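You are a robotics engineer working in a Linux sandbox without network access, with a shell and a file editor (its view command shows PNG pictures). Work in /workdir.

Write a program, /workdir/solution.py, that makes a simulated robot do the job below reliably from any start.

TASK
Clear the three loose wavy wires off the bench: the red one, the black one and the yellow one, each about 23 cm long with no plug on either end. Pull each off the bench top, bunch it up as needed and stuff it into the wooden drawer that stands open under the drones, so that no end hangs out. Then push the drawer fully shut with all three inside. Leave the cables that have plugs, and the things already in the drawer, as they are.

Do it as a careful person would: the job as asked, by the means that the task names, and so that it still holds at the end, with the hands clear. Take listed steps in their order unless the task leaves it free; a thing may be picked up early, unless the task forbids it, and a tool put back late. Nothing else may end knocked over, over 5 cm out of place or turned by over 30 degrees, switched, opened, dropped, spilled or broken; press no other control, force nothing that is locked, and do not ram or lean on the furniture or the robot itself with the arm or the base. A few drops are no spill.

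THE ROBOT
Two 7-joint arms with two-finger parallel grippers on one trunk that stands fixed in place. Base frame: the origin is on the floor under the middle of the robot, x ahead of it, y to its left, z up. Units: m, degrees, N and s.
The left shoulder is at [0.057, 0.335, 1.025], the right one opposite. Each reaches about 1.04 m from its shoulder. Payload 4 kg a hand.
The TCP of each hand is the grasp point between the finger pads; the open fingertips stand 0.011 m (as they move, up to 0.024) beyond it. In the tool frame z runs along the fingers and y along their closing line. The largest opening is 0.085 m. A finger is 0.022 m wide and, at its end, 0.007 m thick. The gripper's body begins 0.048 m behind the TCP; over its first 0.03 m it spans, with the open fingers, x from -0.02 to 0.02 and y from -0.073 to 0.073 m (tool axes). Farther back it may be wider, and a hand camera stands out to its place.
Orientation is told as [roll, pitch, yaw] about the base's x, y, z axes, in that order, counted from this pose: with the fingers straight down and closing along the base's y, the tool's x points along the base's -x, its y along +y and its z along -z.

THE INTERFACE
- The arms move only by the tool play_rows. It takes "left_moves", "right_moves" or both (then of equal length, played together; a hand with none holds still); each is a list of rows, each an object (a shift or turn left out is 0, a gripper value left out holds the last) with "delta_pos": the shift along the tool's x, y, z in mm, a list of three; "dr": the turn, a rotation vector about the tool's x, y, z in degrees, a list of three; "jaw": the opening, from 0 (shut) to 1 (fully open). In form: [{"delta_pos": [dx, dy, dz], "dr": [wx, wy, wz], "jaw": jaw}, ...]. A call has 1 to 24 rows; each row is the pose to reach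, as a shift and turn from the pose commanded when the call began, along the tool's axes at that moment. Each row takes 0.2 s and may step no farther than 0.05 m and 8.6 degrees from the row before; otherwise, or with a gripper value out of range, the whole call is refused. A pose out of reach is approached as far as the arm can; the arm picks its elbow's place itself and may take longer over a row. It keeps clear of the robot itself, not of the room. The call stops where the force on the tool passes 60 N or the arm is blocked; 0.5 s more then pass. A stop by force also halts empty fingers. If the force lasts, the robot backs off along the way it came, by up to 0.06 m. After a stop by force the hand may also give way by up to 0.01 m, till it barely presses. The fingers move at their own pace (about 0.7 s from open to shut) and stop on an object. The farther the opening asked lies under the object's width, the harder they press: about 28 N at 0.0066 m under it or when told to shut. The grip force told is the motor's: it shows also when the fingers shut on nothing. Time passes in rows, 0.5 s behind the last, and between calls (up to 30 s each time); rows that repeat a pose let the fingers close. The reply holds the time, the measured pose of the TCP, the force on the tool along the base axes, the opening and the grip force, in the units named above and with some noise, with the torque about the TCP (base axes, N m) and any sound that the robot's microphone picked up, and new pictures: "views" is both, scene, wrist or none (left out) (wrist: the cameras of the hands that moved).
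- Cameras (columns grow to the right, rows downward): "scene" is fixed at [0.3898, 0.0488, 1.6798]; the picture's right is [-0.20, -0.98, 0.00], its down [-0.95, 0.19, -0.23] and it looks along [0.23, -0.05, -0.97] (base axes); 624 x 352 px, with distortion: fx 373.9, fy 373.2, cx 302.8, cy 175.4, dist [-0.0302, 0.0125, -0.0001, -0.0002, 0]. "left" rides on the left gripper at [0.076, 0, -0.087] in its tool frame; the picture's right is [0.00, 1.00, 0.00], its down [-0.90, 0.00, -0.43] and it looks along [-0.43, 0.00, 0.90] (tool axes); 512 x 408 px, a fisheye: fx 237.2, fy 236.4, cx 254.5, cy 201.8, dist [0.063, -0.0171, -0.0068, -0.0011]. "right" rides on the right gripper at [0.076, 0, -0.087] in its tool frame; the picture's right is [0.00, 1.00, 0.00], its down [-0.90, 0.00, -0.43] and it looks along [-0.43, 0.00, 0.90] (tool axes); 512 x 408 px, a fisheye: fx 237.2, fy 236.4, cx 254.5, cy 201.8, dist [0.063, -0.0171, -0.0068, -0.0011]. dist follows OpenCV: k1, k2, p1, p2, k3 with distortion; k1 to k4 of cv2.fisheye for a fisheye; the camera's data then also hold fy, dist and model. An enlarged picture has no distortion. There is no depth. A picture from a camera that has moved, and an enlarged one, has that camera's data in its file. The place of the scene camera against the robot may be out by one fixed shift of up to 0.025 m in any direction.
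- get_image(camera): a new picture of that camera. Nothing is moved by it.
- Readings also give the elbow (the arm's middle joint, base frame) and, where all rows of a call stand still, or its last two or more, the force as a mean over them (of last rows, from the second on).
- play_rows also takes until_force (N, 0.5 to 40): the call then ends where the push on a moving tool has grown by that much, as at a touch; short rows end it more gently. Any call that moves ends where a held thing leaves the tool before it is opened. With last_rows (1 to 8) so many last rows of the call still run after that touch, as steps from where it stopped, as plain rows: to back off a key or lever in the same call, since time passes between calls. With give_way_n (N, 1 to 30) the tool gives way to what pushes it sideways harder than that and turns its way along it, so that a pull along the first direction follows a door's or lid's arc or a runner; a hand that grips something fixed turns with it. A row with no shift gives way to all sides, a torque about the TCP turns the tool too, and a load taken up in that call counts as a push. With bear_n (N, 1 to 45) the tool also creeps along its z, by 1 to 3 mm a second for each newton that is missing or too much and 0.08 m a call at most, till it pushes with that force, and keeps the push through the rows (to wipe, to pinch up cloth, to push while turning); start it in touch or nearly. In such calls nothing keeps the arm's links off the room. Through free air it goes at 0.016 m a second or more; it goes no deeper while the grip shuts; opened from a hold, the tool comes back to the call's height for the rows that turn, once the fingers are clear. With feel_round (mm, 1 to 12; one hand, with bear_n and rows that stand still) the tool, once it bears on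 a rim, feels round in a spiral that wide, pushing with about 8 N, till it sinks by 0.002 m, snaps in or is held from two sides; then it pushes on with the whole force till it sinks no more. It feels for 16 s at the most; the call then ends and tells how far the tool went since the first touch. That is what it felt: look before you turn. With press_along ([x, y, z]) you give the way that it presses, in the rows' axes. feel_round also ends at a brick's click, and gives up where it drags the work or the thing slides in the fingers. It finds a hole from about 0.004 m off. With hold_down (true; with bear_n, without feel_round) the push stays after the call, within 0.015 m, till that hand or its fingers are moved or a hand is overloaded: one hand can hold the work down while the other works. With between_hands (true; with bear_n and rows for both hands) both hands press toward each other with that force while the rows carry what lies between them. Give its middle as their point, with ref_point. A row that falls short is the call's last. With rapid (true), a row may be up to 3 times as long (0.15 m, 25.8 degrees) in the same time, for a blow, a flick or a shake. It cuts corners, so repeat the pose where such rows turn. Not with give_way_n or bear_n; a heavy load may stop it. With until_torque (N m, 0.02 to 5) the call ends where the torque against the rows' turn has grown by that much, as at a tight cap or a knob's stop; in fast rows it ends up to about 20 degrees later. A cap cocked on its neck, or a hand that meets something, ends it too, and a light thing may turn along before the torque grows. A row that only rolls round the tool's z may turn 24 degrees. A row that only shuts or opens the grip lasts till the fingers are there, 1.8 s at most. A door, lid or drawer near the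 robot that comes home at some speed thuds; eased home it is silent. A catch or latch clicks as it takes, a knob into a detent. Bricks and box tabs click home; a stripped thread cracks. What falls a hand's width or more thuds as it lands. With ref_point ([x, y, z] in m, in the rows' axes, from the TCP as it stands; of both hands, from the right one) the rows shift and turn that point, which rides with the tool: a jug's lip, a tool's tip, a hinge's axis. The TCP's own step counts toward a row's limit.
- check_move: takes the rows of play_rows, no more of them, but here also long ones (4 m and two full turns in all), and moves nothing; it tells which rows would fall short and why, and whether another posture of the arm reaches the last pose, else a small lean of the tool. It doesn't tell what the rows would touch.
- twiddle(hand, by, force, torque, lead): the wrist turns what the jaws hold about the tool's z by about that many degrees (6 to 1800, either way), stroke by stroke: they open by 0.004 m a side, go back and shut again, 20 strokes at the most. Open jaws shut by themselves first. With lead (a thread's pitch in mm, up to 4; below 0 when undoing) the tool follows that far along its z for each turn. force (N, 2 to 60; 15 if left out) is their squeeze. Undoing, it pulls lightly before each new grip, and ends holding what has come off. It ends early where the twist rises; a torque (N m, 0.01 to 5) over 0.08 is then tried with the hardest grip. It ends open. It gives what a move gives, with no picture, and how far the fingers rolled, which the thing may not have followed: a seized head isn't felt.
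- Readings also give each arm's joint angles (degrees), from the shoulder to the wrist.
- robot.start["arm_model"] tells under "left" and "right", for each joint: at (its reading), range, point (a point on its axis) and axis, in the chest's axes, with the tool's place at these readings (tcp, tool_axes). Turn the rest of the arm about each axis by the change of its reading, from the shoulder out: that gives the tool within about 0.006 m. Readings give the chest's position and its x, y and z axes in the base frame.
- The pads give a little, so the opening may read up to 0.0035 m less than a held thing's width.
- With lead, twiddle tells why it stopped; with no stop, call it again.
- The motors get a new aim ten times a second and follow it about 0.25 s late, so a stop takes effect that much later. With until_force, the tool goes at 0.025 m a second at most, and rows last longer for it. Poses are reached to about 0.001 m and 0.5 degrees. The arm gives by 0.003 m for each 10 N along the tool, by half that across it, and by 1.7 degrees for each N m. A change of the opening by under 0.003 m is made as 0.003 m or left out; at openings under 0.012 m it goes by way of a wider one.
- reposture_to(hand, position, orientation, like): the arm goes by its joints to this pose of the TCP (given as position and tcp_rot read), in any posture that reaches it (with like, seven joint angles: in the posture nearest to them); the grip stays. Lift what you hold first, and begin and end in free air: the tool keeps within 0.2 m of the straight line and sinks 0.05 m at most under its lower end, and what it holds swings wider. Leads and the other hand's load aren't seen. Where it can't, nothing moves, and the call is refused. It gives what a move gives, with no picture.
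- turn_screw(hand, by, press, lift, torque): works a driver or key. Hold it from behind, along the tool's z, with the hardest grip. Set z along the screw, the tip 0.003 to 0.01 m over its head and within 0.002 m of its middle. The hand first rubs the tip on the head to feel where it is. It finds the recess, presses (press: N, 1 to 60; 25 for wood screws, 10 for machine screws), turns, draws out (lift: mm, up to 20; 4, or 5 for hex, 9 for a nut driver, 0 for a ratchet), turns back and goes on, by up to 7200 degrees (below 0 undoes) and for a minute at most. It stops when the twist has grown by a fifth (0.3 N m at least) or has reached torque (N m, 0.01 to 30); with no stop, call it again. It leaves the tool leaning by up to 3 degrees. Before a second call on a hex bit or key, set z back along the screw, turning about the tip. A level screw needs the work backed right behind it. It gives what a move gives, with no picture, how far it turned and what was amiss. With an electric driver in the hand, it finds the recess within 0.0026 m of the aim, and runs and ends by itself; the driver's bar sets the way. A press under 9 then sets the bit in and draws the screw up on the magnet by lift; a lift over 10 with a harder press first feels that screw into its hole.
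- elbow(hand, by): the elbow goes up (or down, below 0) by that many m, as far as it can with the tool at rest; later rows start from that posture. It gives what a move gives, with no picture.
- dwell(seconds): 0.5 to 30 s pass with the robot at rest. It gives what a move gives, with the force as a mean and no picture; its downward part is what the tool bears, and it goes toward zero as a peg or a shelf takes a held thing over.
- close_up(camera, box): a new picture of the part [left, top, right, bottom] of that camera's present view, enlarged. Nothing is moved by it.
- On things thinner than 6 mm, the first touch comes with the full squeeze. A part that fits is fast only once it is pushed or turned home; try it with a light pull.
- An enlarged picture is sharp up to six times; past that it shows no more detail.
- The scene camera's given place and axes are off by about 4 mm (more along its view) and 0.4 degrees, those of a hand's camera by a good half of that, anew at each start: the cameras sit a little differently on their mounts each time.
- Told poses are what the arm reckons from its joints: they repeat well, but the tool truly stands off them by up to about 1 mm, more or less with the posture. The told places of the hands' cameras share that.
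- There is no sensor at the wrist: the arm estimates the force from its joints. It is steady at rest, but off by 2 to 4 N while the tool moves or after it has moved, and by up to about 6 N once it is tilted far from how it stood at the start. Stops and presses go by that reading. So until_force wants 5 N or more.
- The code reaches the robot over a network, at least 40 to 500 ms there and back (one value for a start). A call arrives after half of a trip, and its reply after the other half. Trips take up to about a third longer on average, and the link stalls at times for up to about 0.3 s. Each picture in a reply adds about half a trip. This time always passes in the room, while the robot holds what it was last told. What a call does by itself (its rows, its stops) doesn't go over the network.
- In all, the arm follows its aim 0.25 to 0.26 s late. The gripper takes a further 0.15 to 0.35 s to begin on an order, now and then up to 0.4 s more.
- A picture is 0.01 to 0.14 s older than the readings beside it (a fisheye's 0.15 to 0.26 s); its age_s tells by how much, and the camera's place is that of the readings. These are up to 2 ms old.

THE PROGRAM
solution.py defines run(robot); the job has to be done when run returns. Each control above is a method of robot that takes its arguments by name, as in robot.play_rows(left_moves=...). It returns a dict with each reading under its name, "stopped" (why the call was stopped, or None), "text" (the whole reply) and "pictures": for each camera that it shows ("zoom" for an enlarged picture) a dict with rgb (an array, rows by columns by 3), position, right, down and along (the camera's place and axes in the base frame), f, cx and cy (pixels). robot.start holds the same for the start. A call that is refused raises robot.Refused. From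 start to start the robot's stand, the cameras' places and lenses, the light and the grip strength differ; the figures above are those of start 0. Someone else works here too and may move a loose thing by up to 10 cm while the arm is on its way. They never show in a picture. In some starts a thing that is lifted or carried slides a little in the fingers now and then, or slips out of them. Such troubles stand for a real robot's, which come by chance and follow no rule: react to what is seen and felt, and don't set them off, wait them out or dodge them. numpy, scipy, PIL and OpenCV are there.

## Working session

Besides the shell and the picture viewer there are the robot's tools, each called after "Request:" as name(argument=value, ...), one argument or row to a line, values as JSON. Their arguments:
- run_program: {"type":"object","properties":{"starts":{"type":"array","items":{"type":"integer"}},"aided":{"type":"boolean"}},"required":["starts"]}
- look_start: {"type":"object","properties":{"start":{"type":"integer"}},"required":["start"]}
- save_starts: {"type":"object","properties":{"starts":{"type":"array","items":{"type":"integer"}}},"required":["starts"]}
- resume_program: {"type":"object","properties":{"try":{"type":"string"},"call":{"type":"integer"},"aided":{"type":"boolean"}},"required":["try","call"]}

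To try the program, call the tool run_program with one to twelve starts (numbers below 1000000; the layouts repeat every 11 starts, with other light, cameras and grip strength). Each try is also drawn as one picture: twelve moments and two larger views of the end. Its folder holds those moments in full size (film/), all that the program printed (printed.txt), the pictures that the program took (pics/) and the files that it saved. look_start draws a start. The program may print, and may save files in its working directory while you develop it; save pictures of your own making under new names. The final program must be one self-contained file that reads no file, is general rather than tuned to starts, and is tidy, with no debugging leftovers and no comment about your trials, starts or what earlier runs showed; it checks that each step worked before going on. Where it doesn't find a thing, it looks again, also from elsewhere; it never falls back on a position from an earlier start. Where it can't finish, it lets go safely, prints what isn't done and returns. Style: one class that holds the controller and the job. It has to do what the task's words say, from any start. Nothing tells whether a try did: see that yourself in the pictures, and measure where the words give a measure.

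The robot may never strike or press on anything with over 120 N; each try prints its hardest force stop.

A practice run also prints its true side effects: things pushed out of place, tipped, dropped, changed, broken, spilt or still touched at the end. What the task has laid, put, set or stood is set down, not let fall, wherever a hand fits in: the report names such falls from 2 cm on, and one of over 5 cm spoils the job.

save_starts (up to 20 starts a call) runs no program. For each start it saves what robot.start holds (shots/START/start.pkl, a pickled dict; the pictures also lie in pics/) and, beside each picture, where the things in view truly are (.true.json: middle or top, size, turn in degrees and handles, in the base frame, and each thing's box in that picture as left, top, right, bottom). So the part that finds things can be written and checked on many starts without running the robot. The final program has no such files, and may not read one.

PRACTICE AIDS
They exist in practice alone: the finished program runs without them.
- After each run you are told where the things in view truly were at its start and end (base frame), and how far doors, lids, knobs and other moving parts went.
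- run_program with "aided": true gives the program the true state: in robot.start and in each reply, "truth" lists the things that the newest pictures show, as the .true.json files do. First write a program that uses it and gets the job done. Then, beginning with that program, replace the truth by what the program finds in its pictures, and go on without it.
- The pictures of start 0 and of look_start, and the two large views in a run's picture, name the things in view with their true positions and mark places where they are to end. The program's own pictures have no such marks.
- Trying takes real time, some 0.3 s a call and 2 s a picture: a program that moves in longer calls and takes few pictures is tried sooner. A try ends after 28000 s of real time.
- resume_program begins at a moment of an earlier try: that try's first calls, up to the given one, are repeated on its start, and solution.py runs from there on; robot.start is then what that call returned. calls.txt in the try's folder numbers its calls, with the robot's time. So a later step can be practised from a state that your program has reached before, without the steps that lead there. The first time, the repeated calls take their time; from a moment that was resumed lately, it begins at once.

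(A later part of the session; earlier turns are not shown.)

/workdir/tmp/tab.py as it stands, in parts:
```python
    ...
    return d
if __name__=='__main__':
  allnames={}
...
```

View /workdir/tmp/a.png

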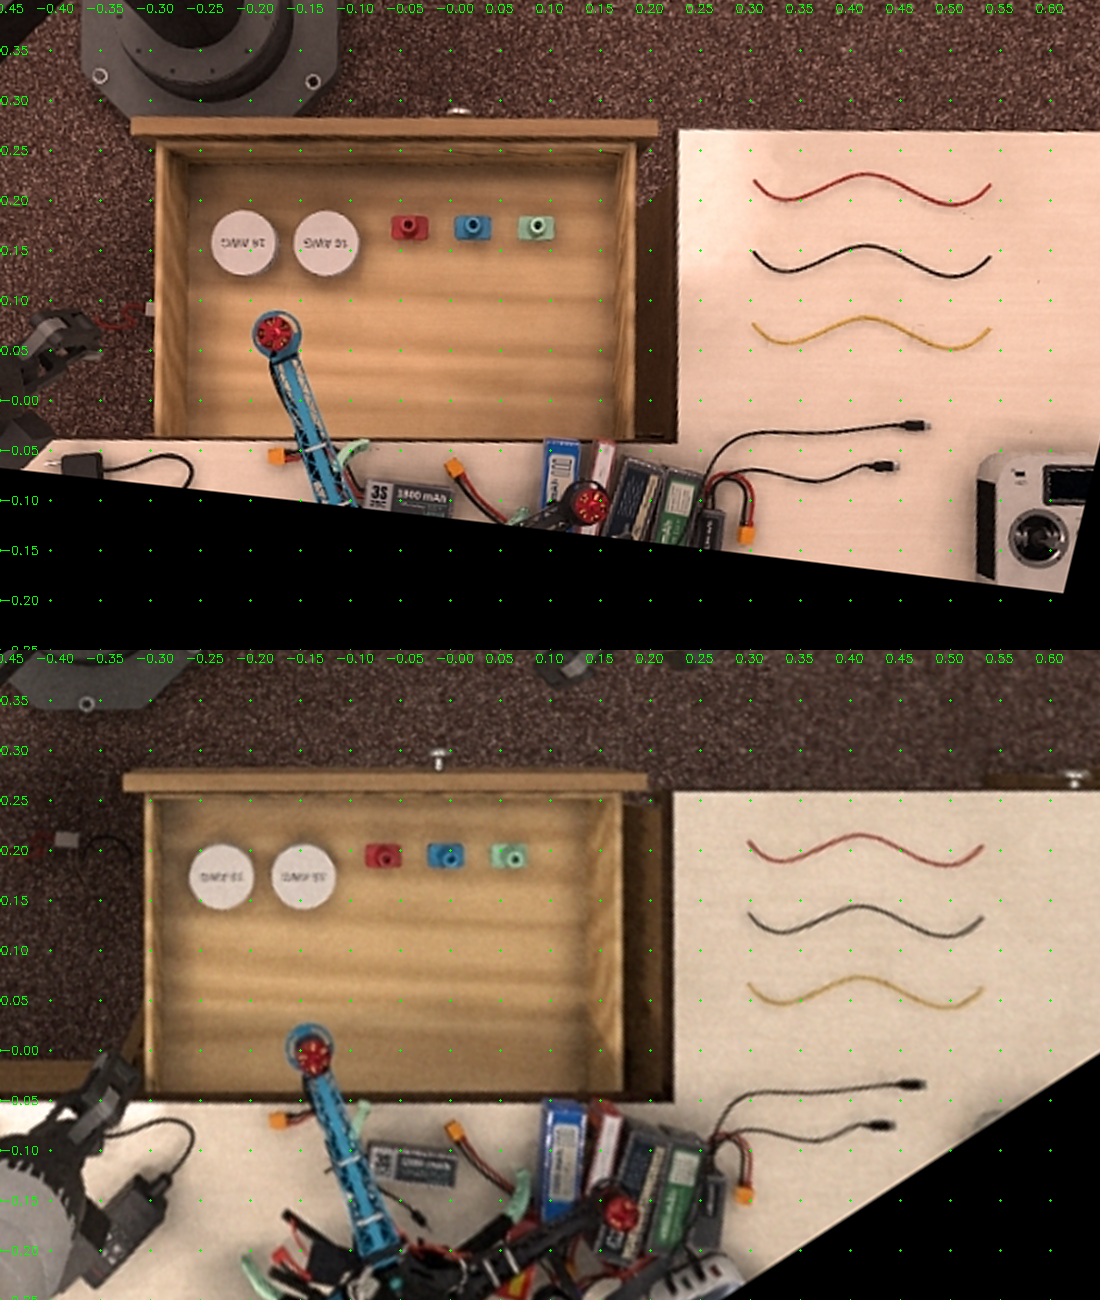

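```bash
cd /workdir; cat > tmp/base.py <<'E'
import numpy as np, cv2
from scipy.spatial.transform import Rotation as Rot
np.set_printoptions(precision=4,suppress=True,linewidth=200)
R0=np.diag([-1.,1,-1])
U=np.array([1,1,0])/2**.5; V=np.array([-1,1,0])/2**.5; Z=np.array([0,0,1.])
def lean(h,t,roll=0):
    h,t=np.radians([h,t])
    z=np.array([np.sin(t)*np.cos(h),np.sin(t)*np.sin(h),-np.cos(t)]); x=np.array([np.cos(t)*np.cos(h),np.cos(t)*np.sin(h),np.sin(t)])
    return np.column_stack([x,np.cross(z,x),z])@Rot.from_euler('z',roll,degrees=True).as_matrix()
class B:
    def __init__(s,robot):
        s.r=robot; s.last=robot.start
    def pose(s,hand='left'):
        return np.array(s.last[hand+'_position']), Rot.from_euler('xyz',s.last[hand+'_tcp_rot'],degrees=True).as_matrix()@R0
    def go(s,p=None,R=None,jaw=None,step=0.03,turn=7,hand='left',hold=0,**kw):
        p0,Rs=s.pose(hand)
        p=p0 if p is None else np.array(p); R=Rs if R is None else R
        while True:
            p0,Rs=s.pose(hand)
            d=Rs.T@(p-p0); w=Rot.from_matrix(Rs.T@R).as_rotvec(degrees=True)
            n=int(max(1,np.ceil(np.linalg.norm(d)/step),np.ceil(np.linalg.norm(w)/turn)))
            rows=[dict(delta_pos=list(map(float,d*1000*min(i,n)/n)),dr=list(map(float,w*min(i,n)/n))) for i in range(1,n+1+hold)][:24]
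            if jaw is not None:
                for r in rows: r['jaw']=jaw
            k=dict(kw)
            if n>24: k.pop('views',None)
            s.last=s.r.play_rows(**{hand+'_moves':rows},**k)
            if n<=24 or s.last['stopped']: break
        q,Q=s.pose(hand)
        print('t',s.last['time'],'at',q,'err',(q-p)*1000,round(np.degrees(Rot.from_matrix(Q.T@R).magnitude()),1),'F',s.last[hand+'_contact_force'],'w',s.last[hand+'_gripper_width'],s.last[hand+'_grip_force'],'j',s.last[hand+'_joint angles'],'stop',s.last['stopped'])
        return s.last
E
cat tmp/base.py > solution.py; cat >> solution.py <<'E'
def run(robot):
    b=B(robot)
    o=np.array([0.759,-0.056,0])
    P=lambda u,v,z:o+u*U+v*V+z*Z
    p,R=b.pose()
    b.go(p+[0,0,0.05],Rot.from_euler('z',100,degrees=True).as_matrix()@R)
    r=b.go(P(0.0,0.2,0.93),lean(-30,25),views='both'); print(r['text'])
    b.go(P(0.0,0.12,0.86),lean(-45,25),views='wrist')
    b.go(P(0.15,0.2,0.9),lean(-10,30),views='wrist')
    b.go(P(0.3,0.2,0.9),lean(0,40),views='wrist')
    b.go(P(0.36,0.16,0.87),lean(0,45),views='both')
    g=P(0.455,0.2,0.762)
    R=lean(15,42)
    b.go(g+[0,0,0.07],R,jaw=0.35,views='wrist')
    b.go(g+[0,0,0.035],R,views='wrist')
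    r=b.go(g+[0,0,0.005],R,step=0.002,until_force=6,views='wrist'); print(r['text'])
    r=b.go(jaw=0,hold=2,views='both'); print(r['text'])
    p,R=b.pose()
    b.go(p+[0,0,0.03],step=0.01,views='both')
    b.go(p+[0,0,0.15],step=0.02,views='both')
    robot.close_up(camera='scene',box=[60,20,260,150])
    b.go(P(0.25,0.12,0.9),lean(15,30),views='both')
    b.go(P(0.05,0.1,0.88),lean(15,25),views='both')
    robot.get_image(camera='right')
E
```

```text
(no output)
```

Request:
run_program(
  starts=[3],
  aided=true,
)

```text
start 3: the program ran to its end; ended at 33 s after 16 calls; force stops 0; side effects: spare red lead is still touched; picture: runs/002_start3/film.png
truly, at the start (base frame, m): spare red lead middle [0.898, 0.374, 0.762]; lead drawer middle [0.629, -0.019, 0.657], slid to 0.3 (shut 0.0, open 0.32); spare black lead middle [0.948, 0.324, 0.762]; spare yellow lead middle [0.997, 0.275, 0.762]; blue drone motor one middle [0.612, -0.119, 0.908], turned to -0.0 degrees (shut 0.0, open 360.0); skid drone motor three middle [0.655, -0.418, 0.901], turned to 0.0 degrees (shut 0.0, open 360.0); grey battery plug middle [0.677, -0.219, 0.764], turned 138.0 degrees; adapter cord middle [0.605, -0.314, 0.766]; grey battery black lead middle [0.717, -0.185, 0.766]; two-pin plug middle [0.547, -0.372, 0.767], turned -131.0 degrees; grey battery red lead middle [0.721, -0.191, 0.766]; blue-armed drone middle [0.824, -0.228, 0.88], turned -135.0 degrees; blue drone motor four middle [0.751, -0.418, 0.927], turned to -0.0 degrees (shut 0.0, open 360.0); green landing foot middle [0.689, 0.133, 0.65], turned -135.0 degrees; mains adapter middle [0.637, -0.4, 0.775], turned 91.0 degrees; blue landing foot middle [0.64, 0.084, 0.65], turned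 -135.0 degrees
truly, at the end (base frame, m): spare red lead middle [0.678, 0.039, 0.828]; lead drawer middle [0.629, -0.019, 0.657], slid to 0.3 (shut 0.0, open 0.32); spare black lead middle [0.948, 0.324, 0.762]; spare yellow lead middle [0.997, 0.275, 0.762]; blue drone motor one middle [0.612, -0.119, 0.908], turned to -0.0 degrees (shut 0.0, open 360.0); blue drone motor two middle [0.9, -0.034, 0.882], turned to 0.0 degrees (shut 0.0, open 360.0); red battery plug middle [0.807, -0.107, 0.764], turned -101.0 degrees; blue battery middle [0.894, -0.053, 0.773], turned 131.0 degrees; slim battery middle [0.916, -0.026, 0.777], turned 123.0 degrees; red battery red lead middle [0.868, -0.107, 0.766]; red battery black lead middle [0.864, -0.113, 0.766]; grey battery middle [0.795, -0.157, 0.77], turned 38.0 degrees; green landing foot middle [0.689, 0.133, 0.65], turned -135.0 degrees; blue landing foot middle [0.64, 0.084, 0.65], turned -135.0 degrees; grey battery black lead middle [0.717, -0.185, 0.766]; big battery middle [0.955, -0.027, 0.778], turned 117.0 degrees
truly, parts that move: lead drawer slides from 0 (shut) to 320 (open) mm: 300 at the start, 300 to 300 on the way, 300 at the end; blue drone motor one turns from 0 (shut) to 360 (open) degrees: -0 at the start, -0 to -0 on the way, -0 at the end; skid drone motor three turns from 0 (shut) to 360 (open) degrees: 0 at the start, 0 to 0 on the way, 0 at the end; blue drone motor four turns from 0 (shut) to 360 (open) degrees: -0 at the start, -0 to -0 on the way, -0 at the end; blue drone motor two turns from 0 (shut) to 360 (open) degrees: 0 at the start, 0 to 0 on the way, 0 at the end; tool drawer slides from 0 (shut) to 320 (open) mm: 0 at the start, 0 to 0 on the way, 0 at the end; radio roll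 stick turns from -25 (shut) to 25 (open) degrees: -0 at the start, -0 to -0 on the way, -0 at the end
]
left_tcp_rot: [0.0, 42.1, -164.9]
left_contact_force: [-1.5, -2.6, 2.8]
left_wrist_torque: [0.23, -0.16, 0.44]
left_gripper_width: 0.0301
left_grip_force: 0.6
left_joint angles: [1.8, 71.7, 11.5, 45.6, 1.6, 22.3, -18.5]
left_elbow: [0.4601, 0.3231, 1.155]
right_position: [0.5172, -0.1656, 1.043]
right_tcp_rot: [0.1, -0.1, 0.1]
right_contact_force: [-0.4, 0.6, -0.7]
right_wrist_torque: [-0.04, -0.08, 0.01]
right_gripper_width: 0.0851
right_grip_force: 0.1
right_joint angles: [-4.7, 30.3, -42.0, 74.3, 19.9, 82.6, 144.3]
right_elbow: [0.2669, -0.354, 1.3899]
left joints allow a turn about the tool's z of: [220.0, -190.0]
chest position: [-0.0001, -0.0001, 1.0249]
chest axes: [[1.0, 0.0, 0.0], [0.0, 1.0, 0.0], [0.0, 0.0, 1.0]]
stopped in row 11 (left hand): the force on the tool changed by as much as was asked; the commanded pose now lies on the row's line, as far along as the tool got
t 22.6 at [0.9402 0.4074 0.7851] err [0.6 1.4 0.3] 0.0 F [-1.6, -2.2, 3.6] w 0.0016 39.5 j [1.7, 71.7, 11.4, 45.5, 1.6, 22.3, -18.5] stop None
time: 22.6
left_position: [0.9402, 0.4074, 0.7851]
left_tcp_rot: [0.0, 42.1, -164.9]
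left_contact_force: [-1.6, -2.2, 3.6]
left_mean force: [-1.63, -2.47, 3.24]
left_wrist_torque: [0.19, -0.18, 0.43]
left_gripper_width: 0.0016
left_grip_force: 39.5
left_joint angles: [1.7, 71.7, 11.4, 45.5, 1.6, 22.3, -18.5]
left_elbow: [0.46, 0.3241, 1.1549]
right_position: [0.5172, -0.1655, 1.043]
right_tcp_rot: [0.1, -0.1, 0.1]
right_contact_force: [-0.5, 0.5, -0.7]
right_mean force: [-0.46, 0.52, -0.75]
right_wrist_torque: [-0.04, -0.11, 0.0]
right_gripper_width: 0.0851
right_grip_force: 0.1
right_joint angles: [-4.7, 30.3, -42.0, 74.3, 19.9, 82.6, 144.3]
right_elbow: [0.2669, -0.354, 1.3899]
left joints allow a turn about the tool's z of: [220.0, -190.0]
chest position: [-0.0001, -0.0001, 1.0249]
chest axes: [[1.0, 0.0, 0.0], [0.0, 1.0, 0.0], [0.0, 0.0, 1.0]]
t 24.5 at [0.94   0.4072 0.8152] err [-0.2 -0.2  0.1] 0.0 F [-2.0, -3.1, 1.1] w 0.0016 39.9 j [1.6, 69.2, 11.0, 45.4, 1.6, 24.9, -17.8] stop None
t 26.8 at [0.9401 0.4068 0.9343] err [-0.1 -0.6 -0.8] 0.4 F [0.0, -2.4, 1.4] w 0.0016 39.4 j [0.8, 62.2, 9.9, 38.2, 1.5, 39.3, -15.3] stop None
t 30.0 at [0.8509 0.2058 0.8999] err [-0.0239  0.1705 -0.1   ] 0.3 F [-1.3, -0.7, -0.3] w 0.0016 39.6 j [19.1, 58.1, 14.2, 47.2, 2.8, 48.7, -30.7] stop None
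t 32.4 at [0.7237 0.0507 0.8802] err [0.0553 0.634  0.2   ] 0.3 F [-0.8, -2.4, 2.0] w 0.0016 40.4 j [37.9, 52.7, 17.7, 61.0, 4.2, 49.5, -46.7] stop None
```

```bash
cd /workdir; ls runs/002_start3 runs/002_start3/pics | grep -v json | tr '\n' ' '; grep '^t ' runs/002_start3/printed.txt; cat runs/002_start3/calls.txt | cut -c1-150
cat > tmp/mont.py <<'E'
import sys,cv2,numpy as np,os
def mont(files,cols=3,out='tmp/m.png',w=None):
    ims=[cv2.imread(f) for f in files]
    if w: ims=[cv2.resize(i,(w,int(i.shape[0]*w/i.shape[1])),interpolation=cv2.INTER_AREA) for i in ims]
    H=max(i.shape[0] for i in ims); W=max(i.shape[1] for i in ims)
    rows=-(-len(ims)//cols); M=np.zeros((rows*H,cols*W,3),np.uint8)
    for k,(i,f) in enumerate(zip(ims,files)):
        cv2.putText(i,os.path.basename(f)[:-4],(4,14),0,0.5,(0,255,0),1)
        M[k//cols*H:k//cols*H+i.shape[0],k%cols*W:k%cols*W+i.shape[1]]=i
    cv2.imwrite(out,M)
if __name__=='__main__':
    w=int(os.environ.get('W',0)) or None
    mont(sys.argv[2:],int(sys.argv[1]),w=w,out=os.environ.get('O','tmp/m.png'))
E
python3 tmp/mont.py 4 $(ls runs/002_start3/pics/*_left.png | tail -n +2)
```

```text
runs/002_start3: calls.txt film film.png pics printed.txt solution.py  runs/002_start3/pics: 000_left.png 000_right.png 000_scene.png 002_left.png 002_scene.png 003_left.png 004_left.png 005_left.png 007_left.png 007_scene.png 008_left.png 009_left.png 010_left.png 012_left.png 012_scene.png 013_left.png 013_scene.png 014_left.png 014_scene.png 015_zoom.png 016_left.png 016_scene.png 017_left.png 017_scene.png 018_right.png t 3.7 at [0.5706 0.2861 1.0123] err [-0.1 -0.1  0.2] 0.4 F [-0.5, -0.8, 0.0] w 0.0851 0.0 j [-11.5, 32.4, -28.8, 72.6, 15.1, 78.8, 63.2] stop None
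t 6.1 at [0.6171 0.0852 0.9293] err [-0.4786 -0.2214 -0.7   ] 0.5 F [0.4, -0.7, 0.7] w 0.0851 0.1 j [12.8, 32.2, -14.0, 92.2, 8.6, 31.9, 1.1] stop None
t 8.1 at [0.6736 0.0287 0.8598] err [-0.5472 -0.1528 -0.2   ] 0.2 F [-0.4, -0.8, -1.5] w 0.0851 0.0 j [10.3, 47.9, -21.1, 78.2, 10.6, 32.6, 15.7] stop None
t 10.2 at [0.7231 0.1924 0.9006] err [-0.5447  0.9126  0.6   ] 0.3 F [0.1, -1.8, -0.4] w 0.0851 0.1 j [10.2, 39.4, -3.0, 86.1, 6.3, 24.7, -7.0] stop None
t 12.1 at [0.83   0.2968 0.9003] err [ 0.2893 -0.7534  0.3   ] 0.4 F [0.3, -2.9, -0.2] w 0.0851 0.1 j [3.8, 47.3, 1.0, 75.7, 5.5, 17.3, -7.9] stop None
t 13.7 at [0.9009 0.3111 0.8704] err [ 0.4786 -0.5955  0.4   ] 0.2 F [-0.5, -1.2, -0.2] w 0.0851 0.2 j [1.3, 57.2, -0.6, 64.1, 5.4, 13.6, -6.1] stop None
t 16.0 at [0.9384 0.4084 0.8322] err [-0.9122  1.2451  0.2   ] 0.4 F [-2.1, -2.3, 1.5] w 0.0301 0.0 j [1.6, 67.6, 11.0, 45.8, 1.9, 26.0, -17.5] stop None
t 17.3 at [0.9399 0.4076 0.7969] err [ 0.5878  0.4451 -0.1   ] 0.3 F [-1.8, -2.3, 2.7] w 0.0301 0.0 j [1.5, 70.7, 11.0, 45.6, 1.6, 23.2, -18.0] stop None
t 20.5 at [0.9396 0.406  0.7848] err [ 0.2878 -1.1549 17.8   ] 0.1 F [-1.5, -2.6, 2.8] w 0.0301 0.6 j [1.8, 71.7, 11.5, 45.6, 1.6, 22.3, -18.5] stop stopped in row 11 (left hand): the force on the tool changed by as much as was asked; the commanded pose now lies on the row's line, as far along as the tool got
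t 22.6 at [0.9402 0.4074 0.7851] err [0.6 1.4 0.3] 0.0 F [-1.6, -2.2, 3.6] w 0.0016 39.5 j [1.7, 71.7, 11.4, 45.5, 1.6, 22.3, -18.5] stop None
t 24.5 at [0.94   0.4072 0.8152] err [-0.2 -0.2  0.1] 0.0 F [-2.0, -3.1, 1.1] w 0.0016 39.9 j [1.6, 69.2, 11.0, 45.4, 1.6, 24.9, -17.8] stop None
t 26.8 at [0.9401 0.4068 0.9343] err [-0.1 -0.6 -0.8] 0.4 F [0.0, -2.4, 1.4] w 0.0016 39.4 j [0.8, 62.2, 9.9, 38.2, 1.5, 39.3, -15.3] stop None
t 30.0 at [0.8509 0.2058 0.8999] err [-0.0239  0.1705 -0.1   ] 0.3 F [-1.3, -0.7, -0.3] w 0.0016 39.6 j [19.1, 58.1, 14.2, 47.2, 2.8, 48.7, -30.7] stop None
t 32.4 at [0.7237 0.0507 0.8802] err [0.0553 0.634  0.2   ] 0.3 F [-0.8, -2.4, 2.0] w 0.0016 40.4 j [37.9, 52.7, 17.7, 61.0, 4.2, 49.5, -46.7] stop None
1 3.7 s play_rows
2 6.1 s play_rows
3 8.1 s play_rows
4 10.2 s play_rows
5 12.1 s play_rows
6 13.7 s play_rows
7 16.0 s play_rows
8 17.3 s play_rows
9 20.5 s play_rows
10 22.6 s play_rows
11 24.5 s play_rows
12 26.8 s play_rows
13 27.3 s close_up
14 30.0 s play_rows
15 32.4 s play_rows
16 33.0 s get_image
```

View /workdir/tmp/m.png

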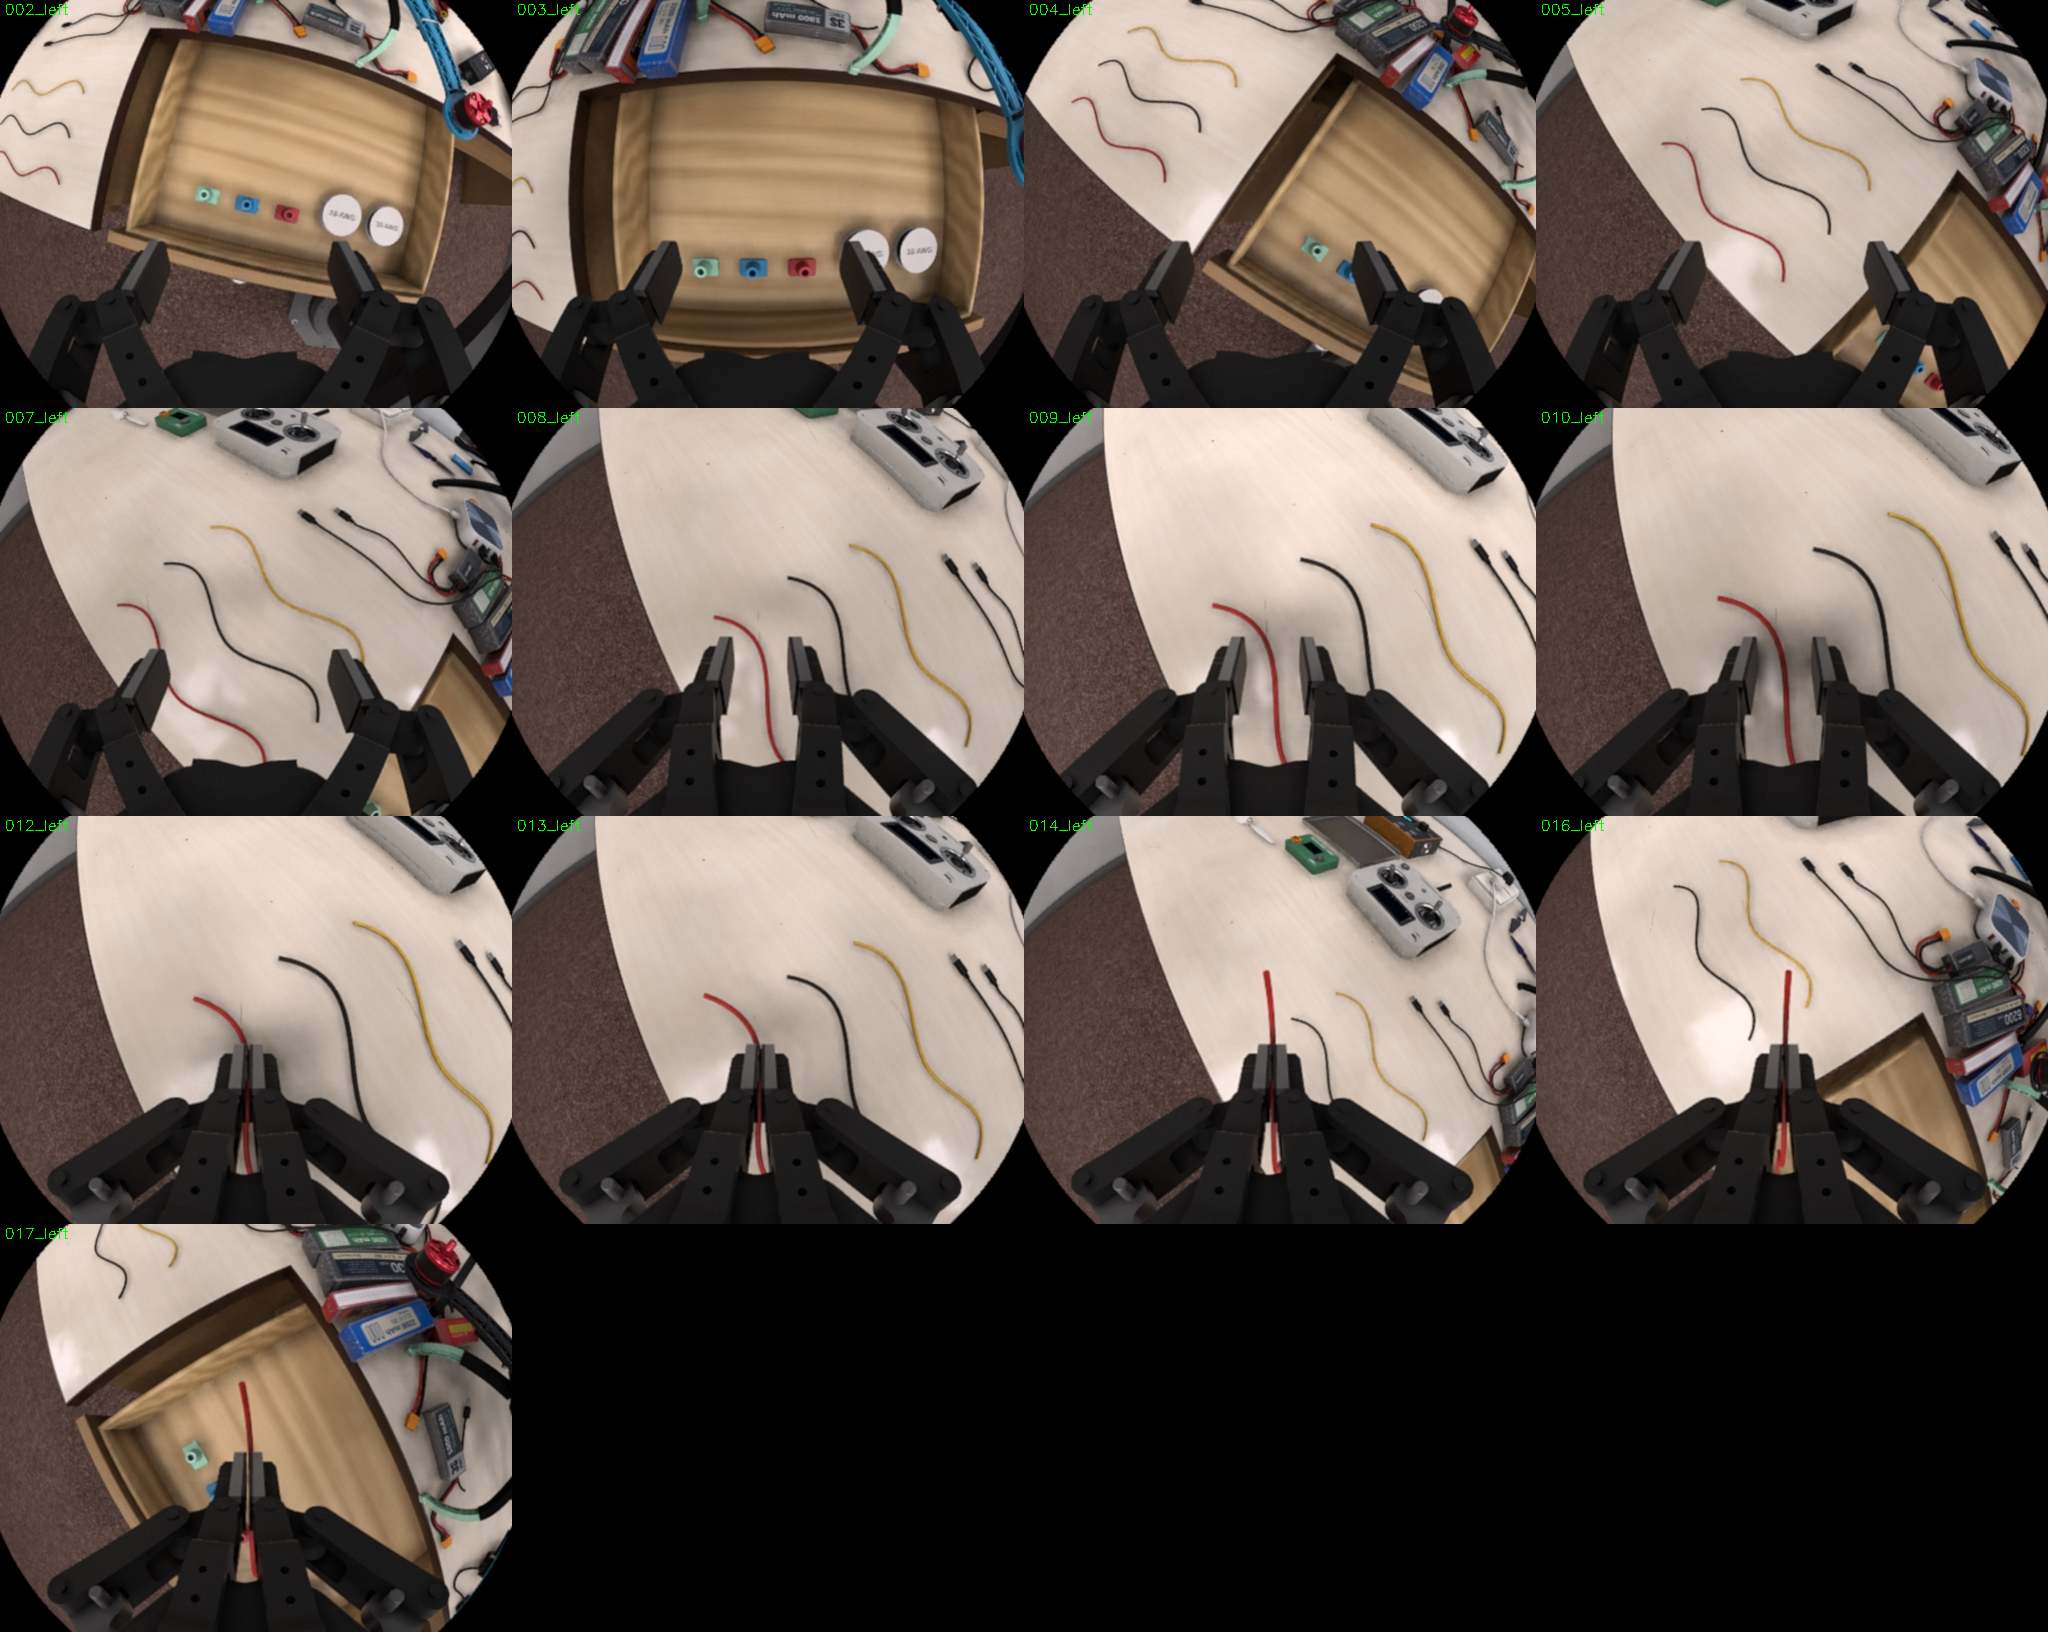

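```bash
cd /workdir; P=runs/002_start3; ls $P/film; W=900 python3 tmp/mont.py 2 $P/pics/015_zoom.png $P/pics/017_scene.png $P/pics/018_right.png $P/film/$(ls $P/film | tail -1)
```

```text
00_0s.png
01_6s.png
02_12s.png
03_14s.png
04_20s.png
05_23s.png
06_23s.png
07_24s.png
08_27s.png
09_30s.png
10_32s.png
11_33s.png
```

View /workdir/tmp/m.png

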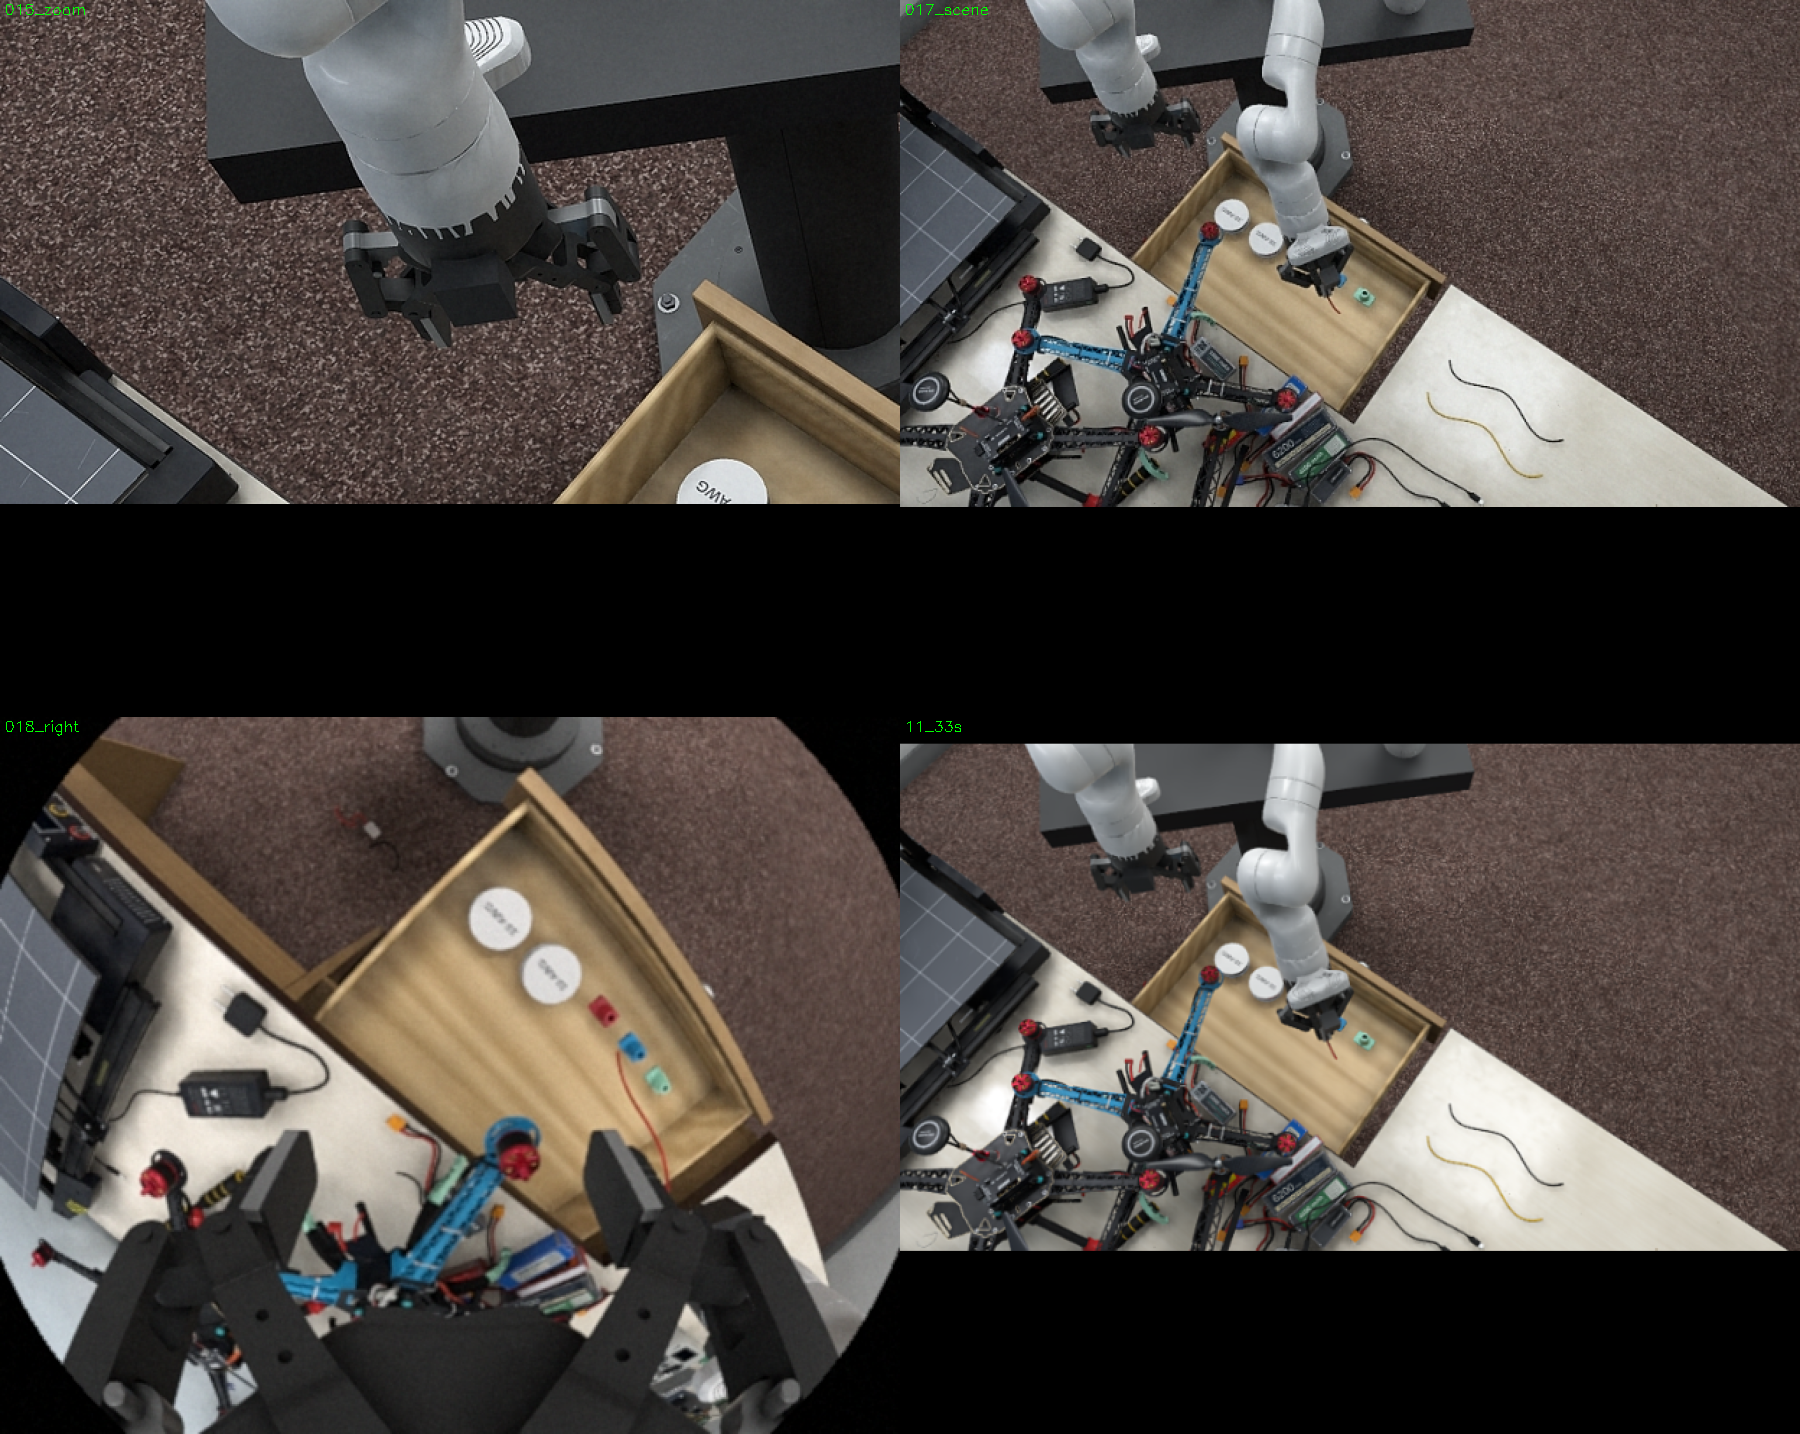

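View /workdir/runs/002_start3/film.png

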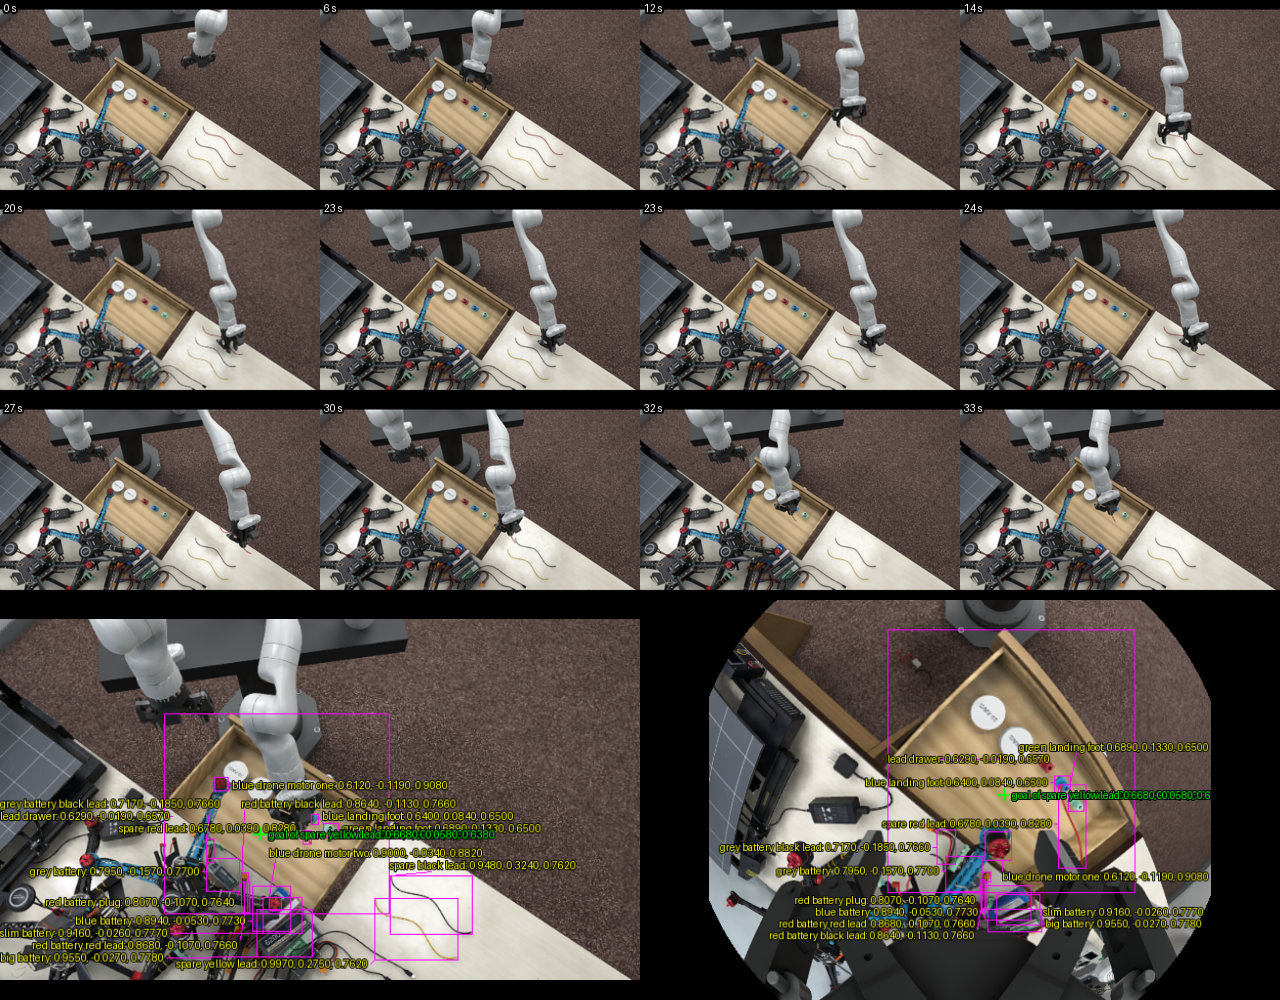

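```bash
cd /workdir; cat > tmp/aided.py <<'E'
from scipy import ndimage as ndi
from scipy.sparse import csr_matrix
from scipy.sparse.csgraph import dijkstra
def project(p, X):
    d=np.asarray(X,float)-np.array(p['position'])
    x=d@np.array(p['right']); y=d@np.array(p['down']); z=d@np.array(p['along'])
    k=p.get('dist'); fy=p.get('fy',p['f'])
    r=np.hypot(x,y)+1e-12; th=np.arctan2(r,z); t2=th*th
    s=th*(1+t2*(k[0]+t2*(k[1]+t2*(k[2]+t2*k[3]))))/r
    return np.stack([p['f']*x*s+p['cx'],fy*y*s+p['cy']],-1)
def find(pic,col,c,zb=0.762):
    g=np.arange(-0.25,0.25,0.001)
    X=np.stack([c[0]+g[None,:]+0*g[:,None],c[1]+g[:,None]+0*g[None,:],np.full((500,500),zb)],-1)
    m=project(pic,X).astype(np.float32)
    im=cv2.remap(pic['rgb'],m[...,0],m[...,1],cv2.INTER_LINEAR)
    bg=cv2.medianBlur(im,21).astype(float)+8; d=np.log(bg)-np.log(im+8.)
    ok=bg.min(2)>110
    r,gg,b=d[...,0],d[...,1],d[...,2]
    mask={'red':(gg>0.35)&(r<0.62*gg),'yellow':(b>0.35)&(gg<0.55*b),'black':(gg>0.4)&(r>0.75*gg)&(gg>0.7*b)}[col]&ok
    lab,n=ndi.label(ndi.binary_dilation(mask,iterations=2),np.ones((3,3)))
    best=None
    for i in range(1,n+1):
        pts=X[(lab==i)&mask]
        if len(pts)<150: continue
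        e=np.linalg.norm(pts.mean(0)[:2]-c[:2])
        if best is None or e<best[0]: best=(e,pts)
    if best is None: return None
    pts=best[1]; mu=pts.mean(0); a=np.linalg.svd(pts-mu,full_matrices=False)[2][0]; a=a*np.sign(a@U)
    t=(pts-mu)@a
    cur=np.array([pts[np.abs(t-x)<0.003].mean(0) for x in np.arange(t.min()+0.001,t.max(),0.004) if (np.abs(t-x)<0.003).any()])
    return cur
SH=np.array([0.057,0.335,1.025])
def tcp_for(g,R): return g-0.0235*R[:,2]+0.011*R[:,0]
def choose(cur):
    s=np.r_[0,np.cumsum(np.linalg.norm(np.diff(cur,axis=0),axis=1))]; best=None
    for i in range(3,len(cur)-3):
        t=cur[i+2]-cur[i-2]; h0=np.degrees(np.arctan2(t[1],t[0]))
        for dh in range(-40,41,5):
            for tilt in range(30,66,5):
                R=lean(h0+dh,tilt); p=tcp_for(cur[i]-[0,0,0.002],R)
                if np.linalg.norm(p-0.3095*R[:,2]-SH)>0.718: continue
                cost=abs(s[i]-s[-1]/2)/0.02+(dh/15)**2+(tilt-30)/20
                if best is None or cost<best[0]: best=(cost,p,h0+dh,tilt,s[i],s[-1],dh)
    return best
def run(robot):
    b=B(robot)
    T={}
    def upd(r,show=None):
        for t in r.get('truth',[]) or []:
            T[t['name']]=t
            if show and show in t['name'] and 'spare' in t['name']:
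                print('   TRUTH',t['name'],uv(t['centre']),[uv(c).round(3).tolist() for c in t['corners']],t['top_z'])
    upd(robot.start)
    dr=T['lead drawer']; o=np.array(dr['handles'][0])-V*dr['now']; o[2]=0
    P=lambda u,v,z:o+u*U+v*V+z*Z
    uv=lambda p:np.array([(p-o)@U,(p-o)@V,p[2]])
    def go(*a,show=None,**k):
        r=b.go(*a,**k); upd(r,show)
        extra=[l for l in r['text'].split('\n') if not l.startswith(('left','right','chest','time','stopped in','truth'))]
        if extra: print('   TEXT',str(extra)[:300])
        return r
    p,R=b.pose()
    go([p[0],p[1],max(p[2],1.0)],Rot.from_euler('z',100,degrees=True).as_matrix()@R)
    go(P(0.02,0.2,0.9),lean(-30,25),views='wrist')
    go(P(0.02,0.12,0.88),lean(-30,25),views='wrist')
    go(P(0.12,0.18,0.9),lean(-30,25),views='wrist')
    for k,col in enumerate(['red','black','yellow']):
      for attempt in range(3):
        print('====',col)
        r=go(P(0.3,0.19,0.89),lean(0,40),jaw=1,views='both',show=col)
        c=np.array(T[f'spare {col} lead']['centre'])
        cur=find(r['pictures']['left'],col,c)
        if cur is None: print('not found'); break
        g=choose(cur); print(g)
        if g is None: break
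        _,p,h,tilt,_,_,_=g
        R=lean(h,tilt)
        r=go(p+[0,0,0.05],R,jaw=0.35,views='wrist',show=col)
        c2=np.array(T[f'spare {col} lead']['centre'])
        if np.linalg.norm(c2-c)>0.005: print('MOVED',uv(c),uv(c2)); continue
        go(p+[0,0,0.008],R,step=0.015)
        r=go(p-[0,0,0.012],R,step=0.002,until_force=6,views='wrist',show=col)
        c2=np.array(T[f'spare {col} lead']['centre'])
        if np.linalg.norm(c2-c)>0.005: print('MOVED late',uv(c),uv(c2)); go(p+[0,0,0.05],R); continue
        go(jaw=0,hold=1,views='wrist',show=col)
        p,R=b.pose()
        r=go(p+[0,0,0.06],step=0.015,views='both',show=col)
        if r['left_gripper_width']<0.0008: print('LOST'); continue
        R=lean(10,40)
        lost=False
        for q in (P(0.25,0.11,0.845),P(0.03,0.08,0.845),P(0.03,0.08,0.75),P(0.03,0.08,0.68)):
            r=go(q,R,step=0.02,views='both',show=col)
            if r['stopped'] or r['left_gripper_width']<0.0008: lost=True; break
        if lost:
            print('LOST'); p,R=b.pose(); go([p[0],p[1],0.86],R,views='both',show=col)
            if uv(np.array(T[f'spare {col} lead']['centre']))[0]>0.28: continue
            break
        go(P(0.03,0.08,0.645),R,step=0.003,until_force=6,views='wrist',show=col)
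        p,R=b.pose()
        go(p+[0,0,0.003],R)
        go(jaw=0.25,hold=1,views='wrist',show=col)
        go(P(0.03,0.1,0.86),R,views='both',show=col)
        break
    go(P(0.02,0.12,0.88),lean(-30,25),jaw=1,views='both',show='spare')
    go(P(0.07,0.33,0.86),lean(-45,40),jaw=0,views='wrist')
    R=lean(-45,50)
    go(P(0.06,0.33,0.71),R,views='wrist')
    go(P(0.06,0.28,0.71),R,step=0.004,until_force=6,views='wrist')
    go(P(0.06,0.03,0.71),R,step=0.015,views='wrist')
    go(P(0.06,-0.03,0.71),R,step=0.004,until_force=25,views='both')
    print(uv(b.pose()[0]),T['lead drawer'])
    go(P(0.06,0.12,0.74),R,views='both')
    go(P(0.06,0.2,0.88),lean(-45,30),views='both',show='spare')
E
cat tmp/base.py tmp/aided.py > solution.py
```

```text
(no output)
```

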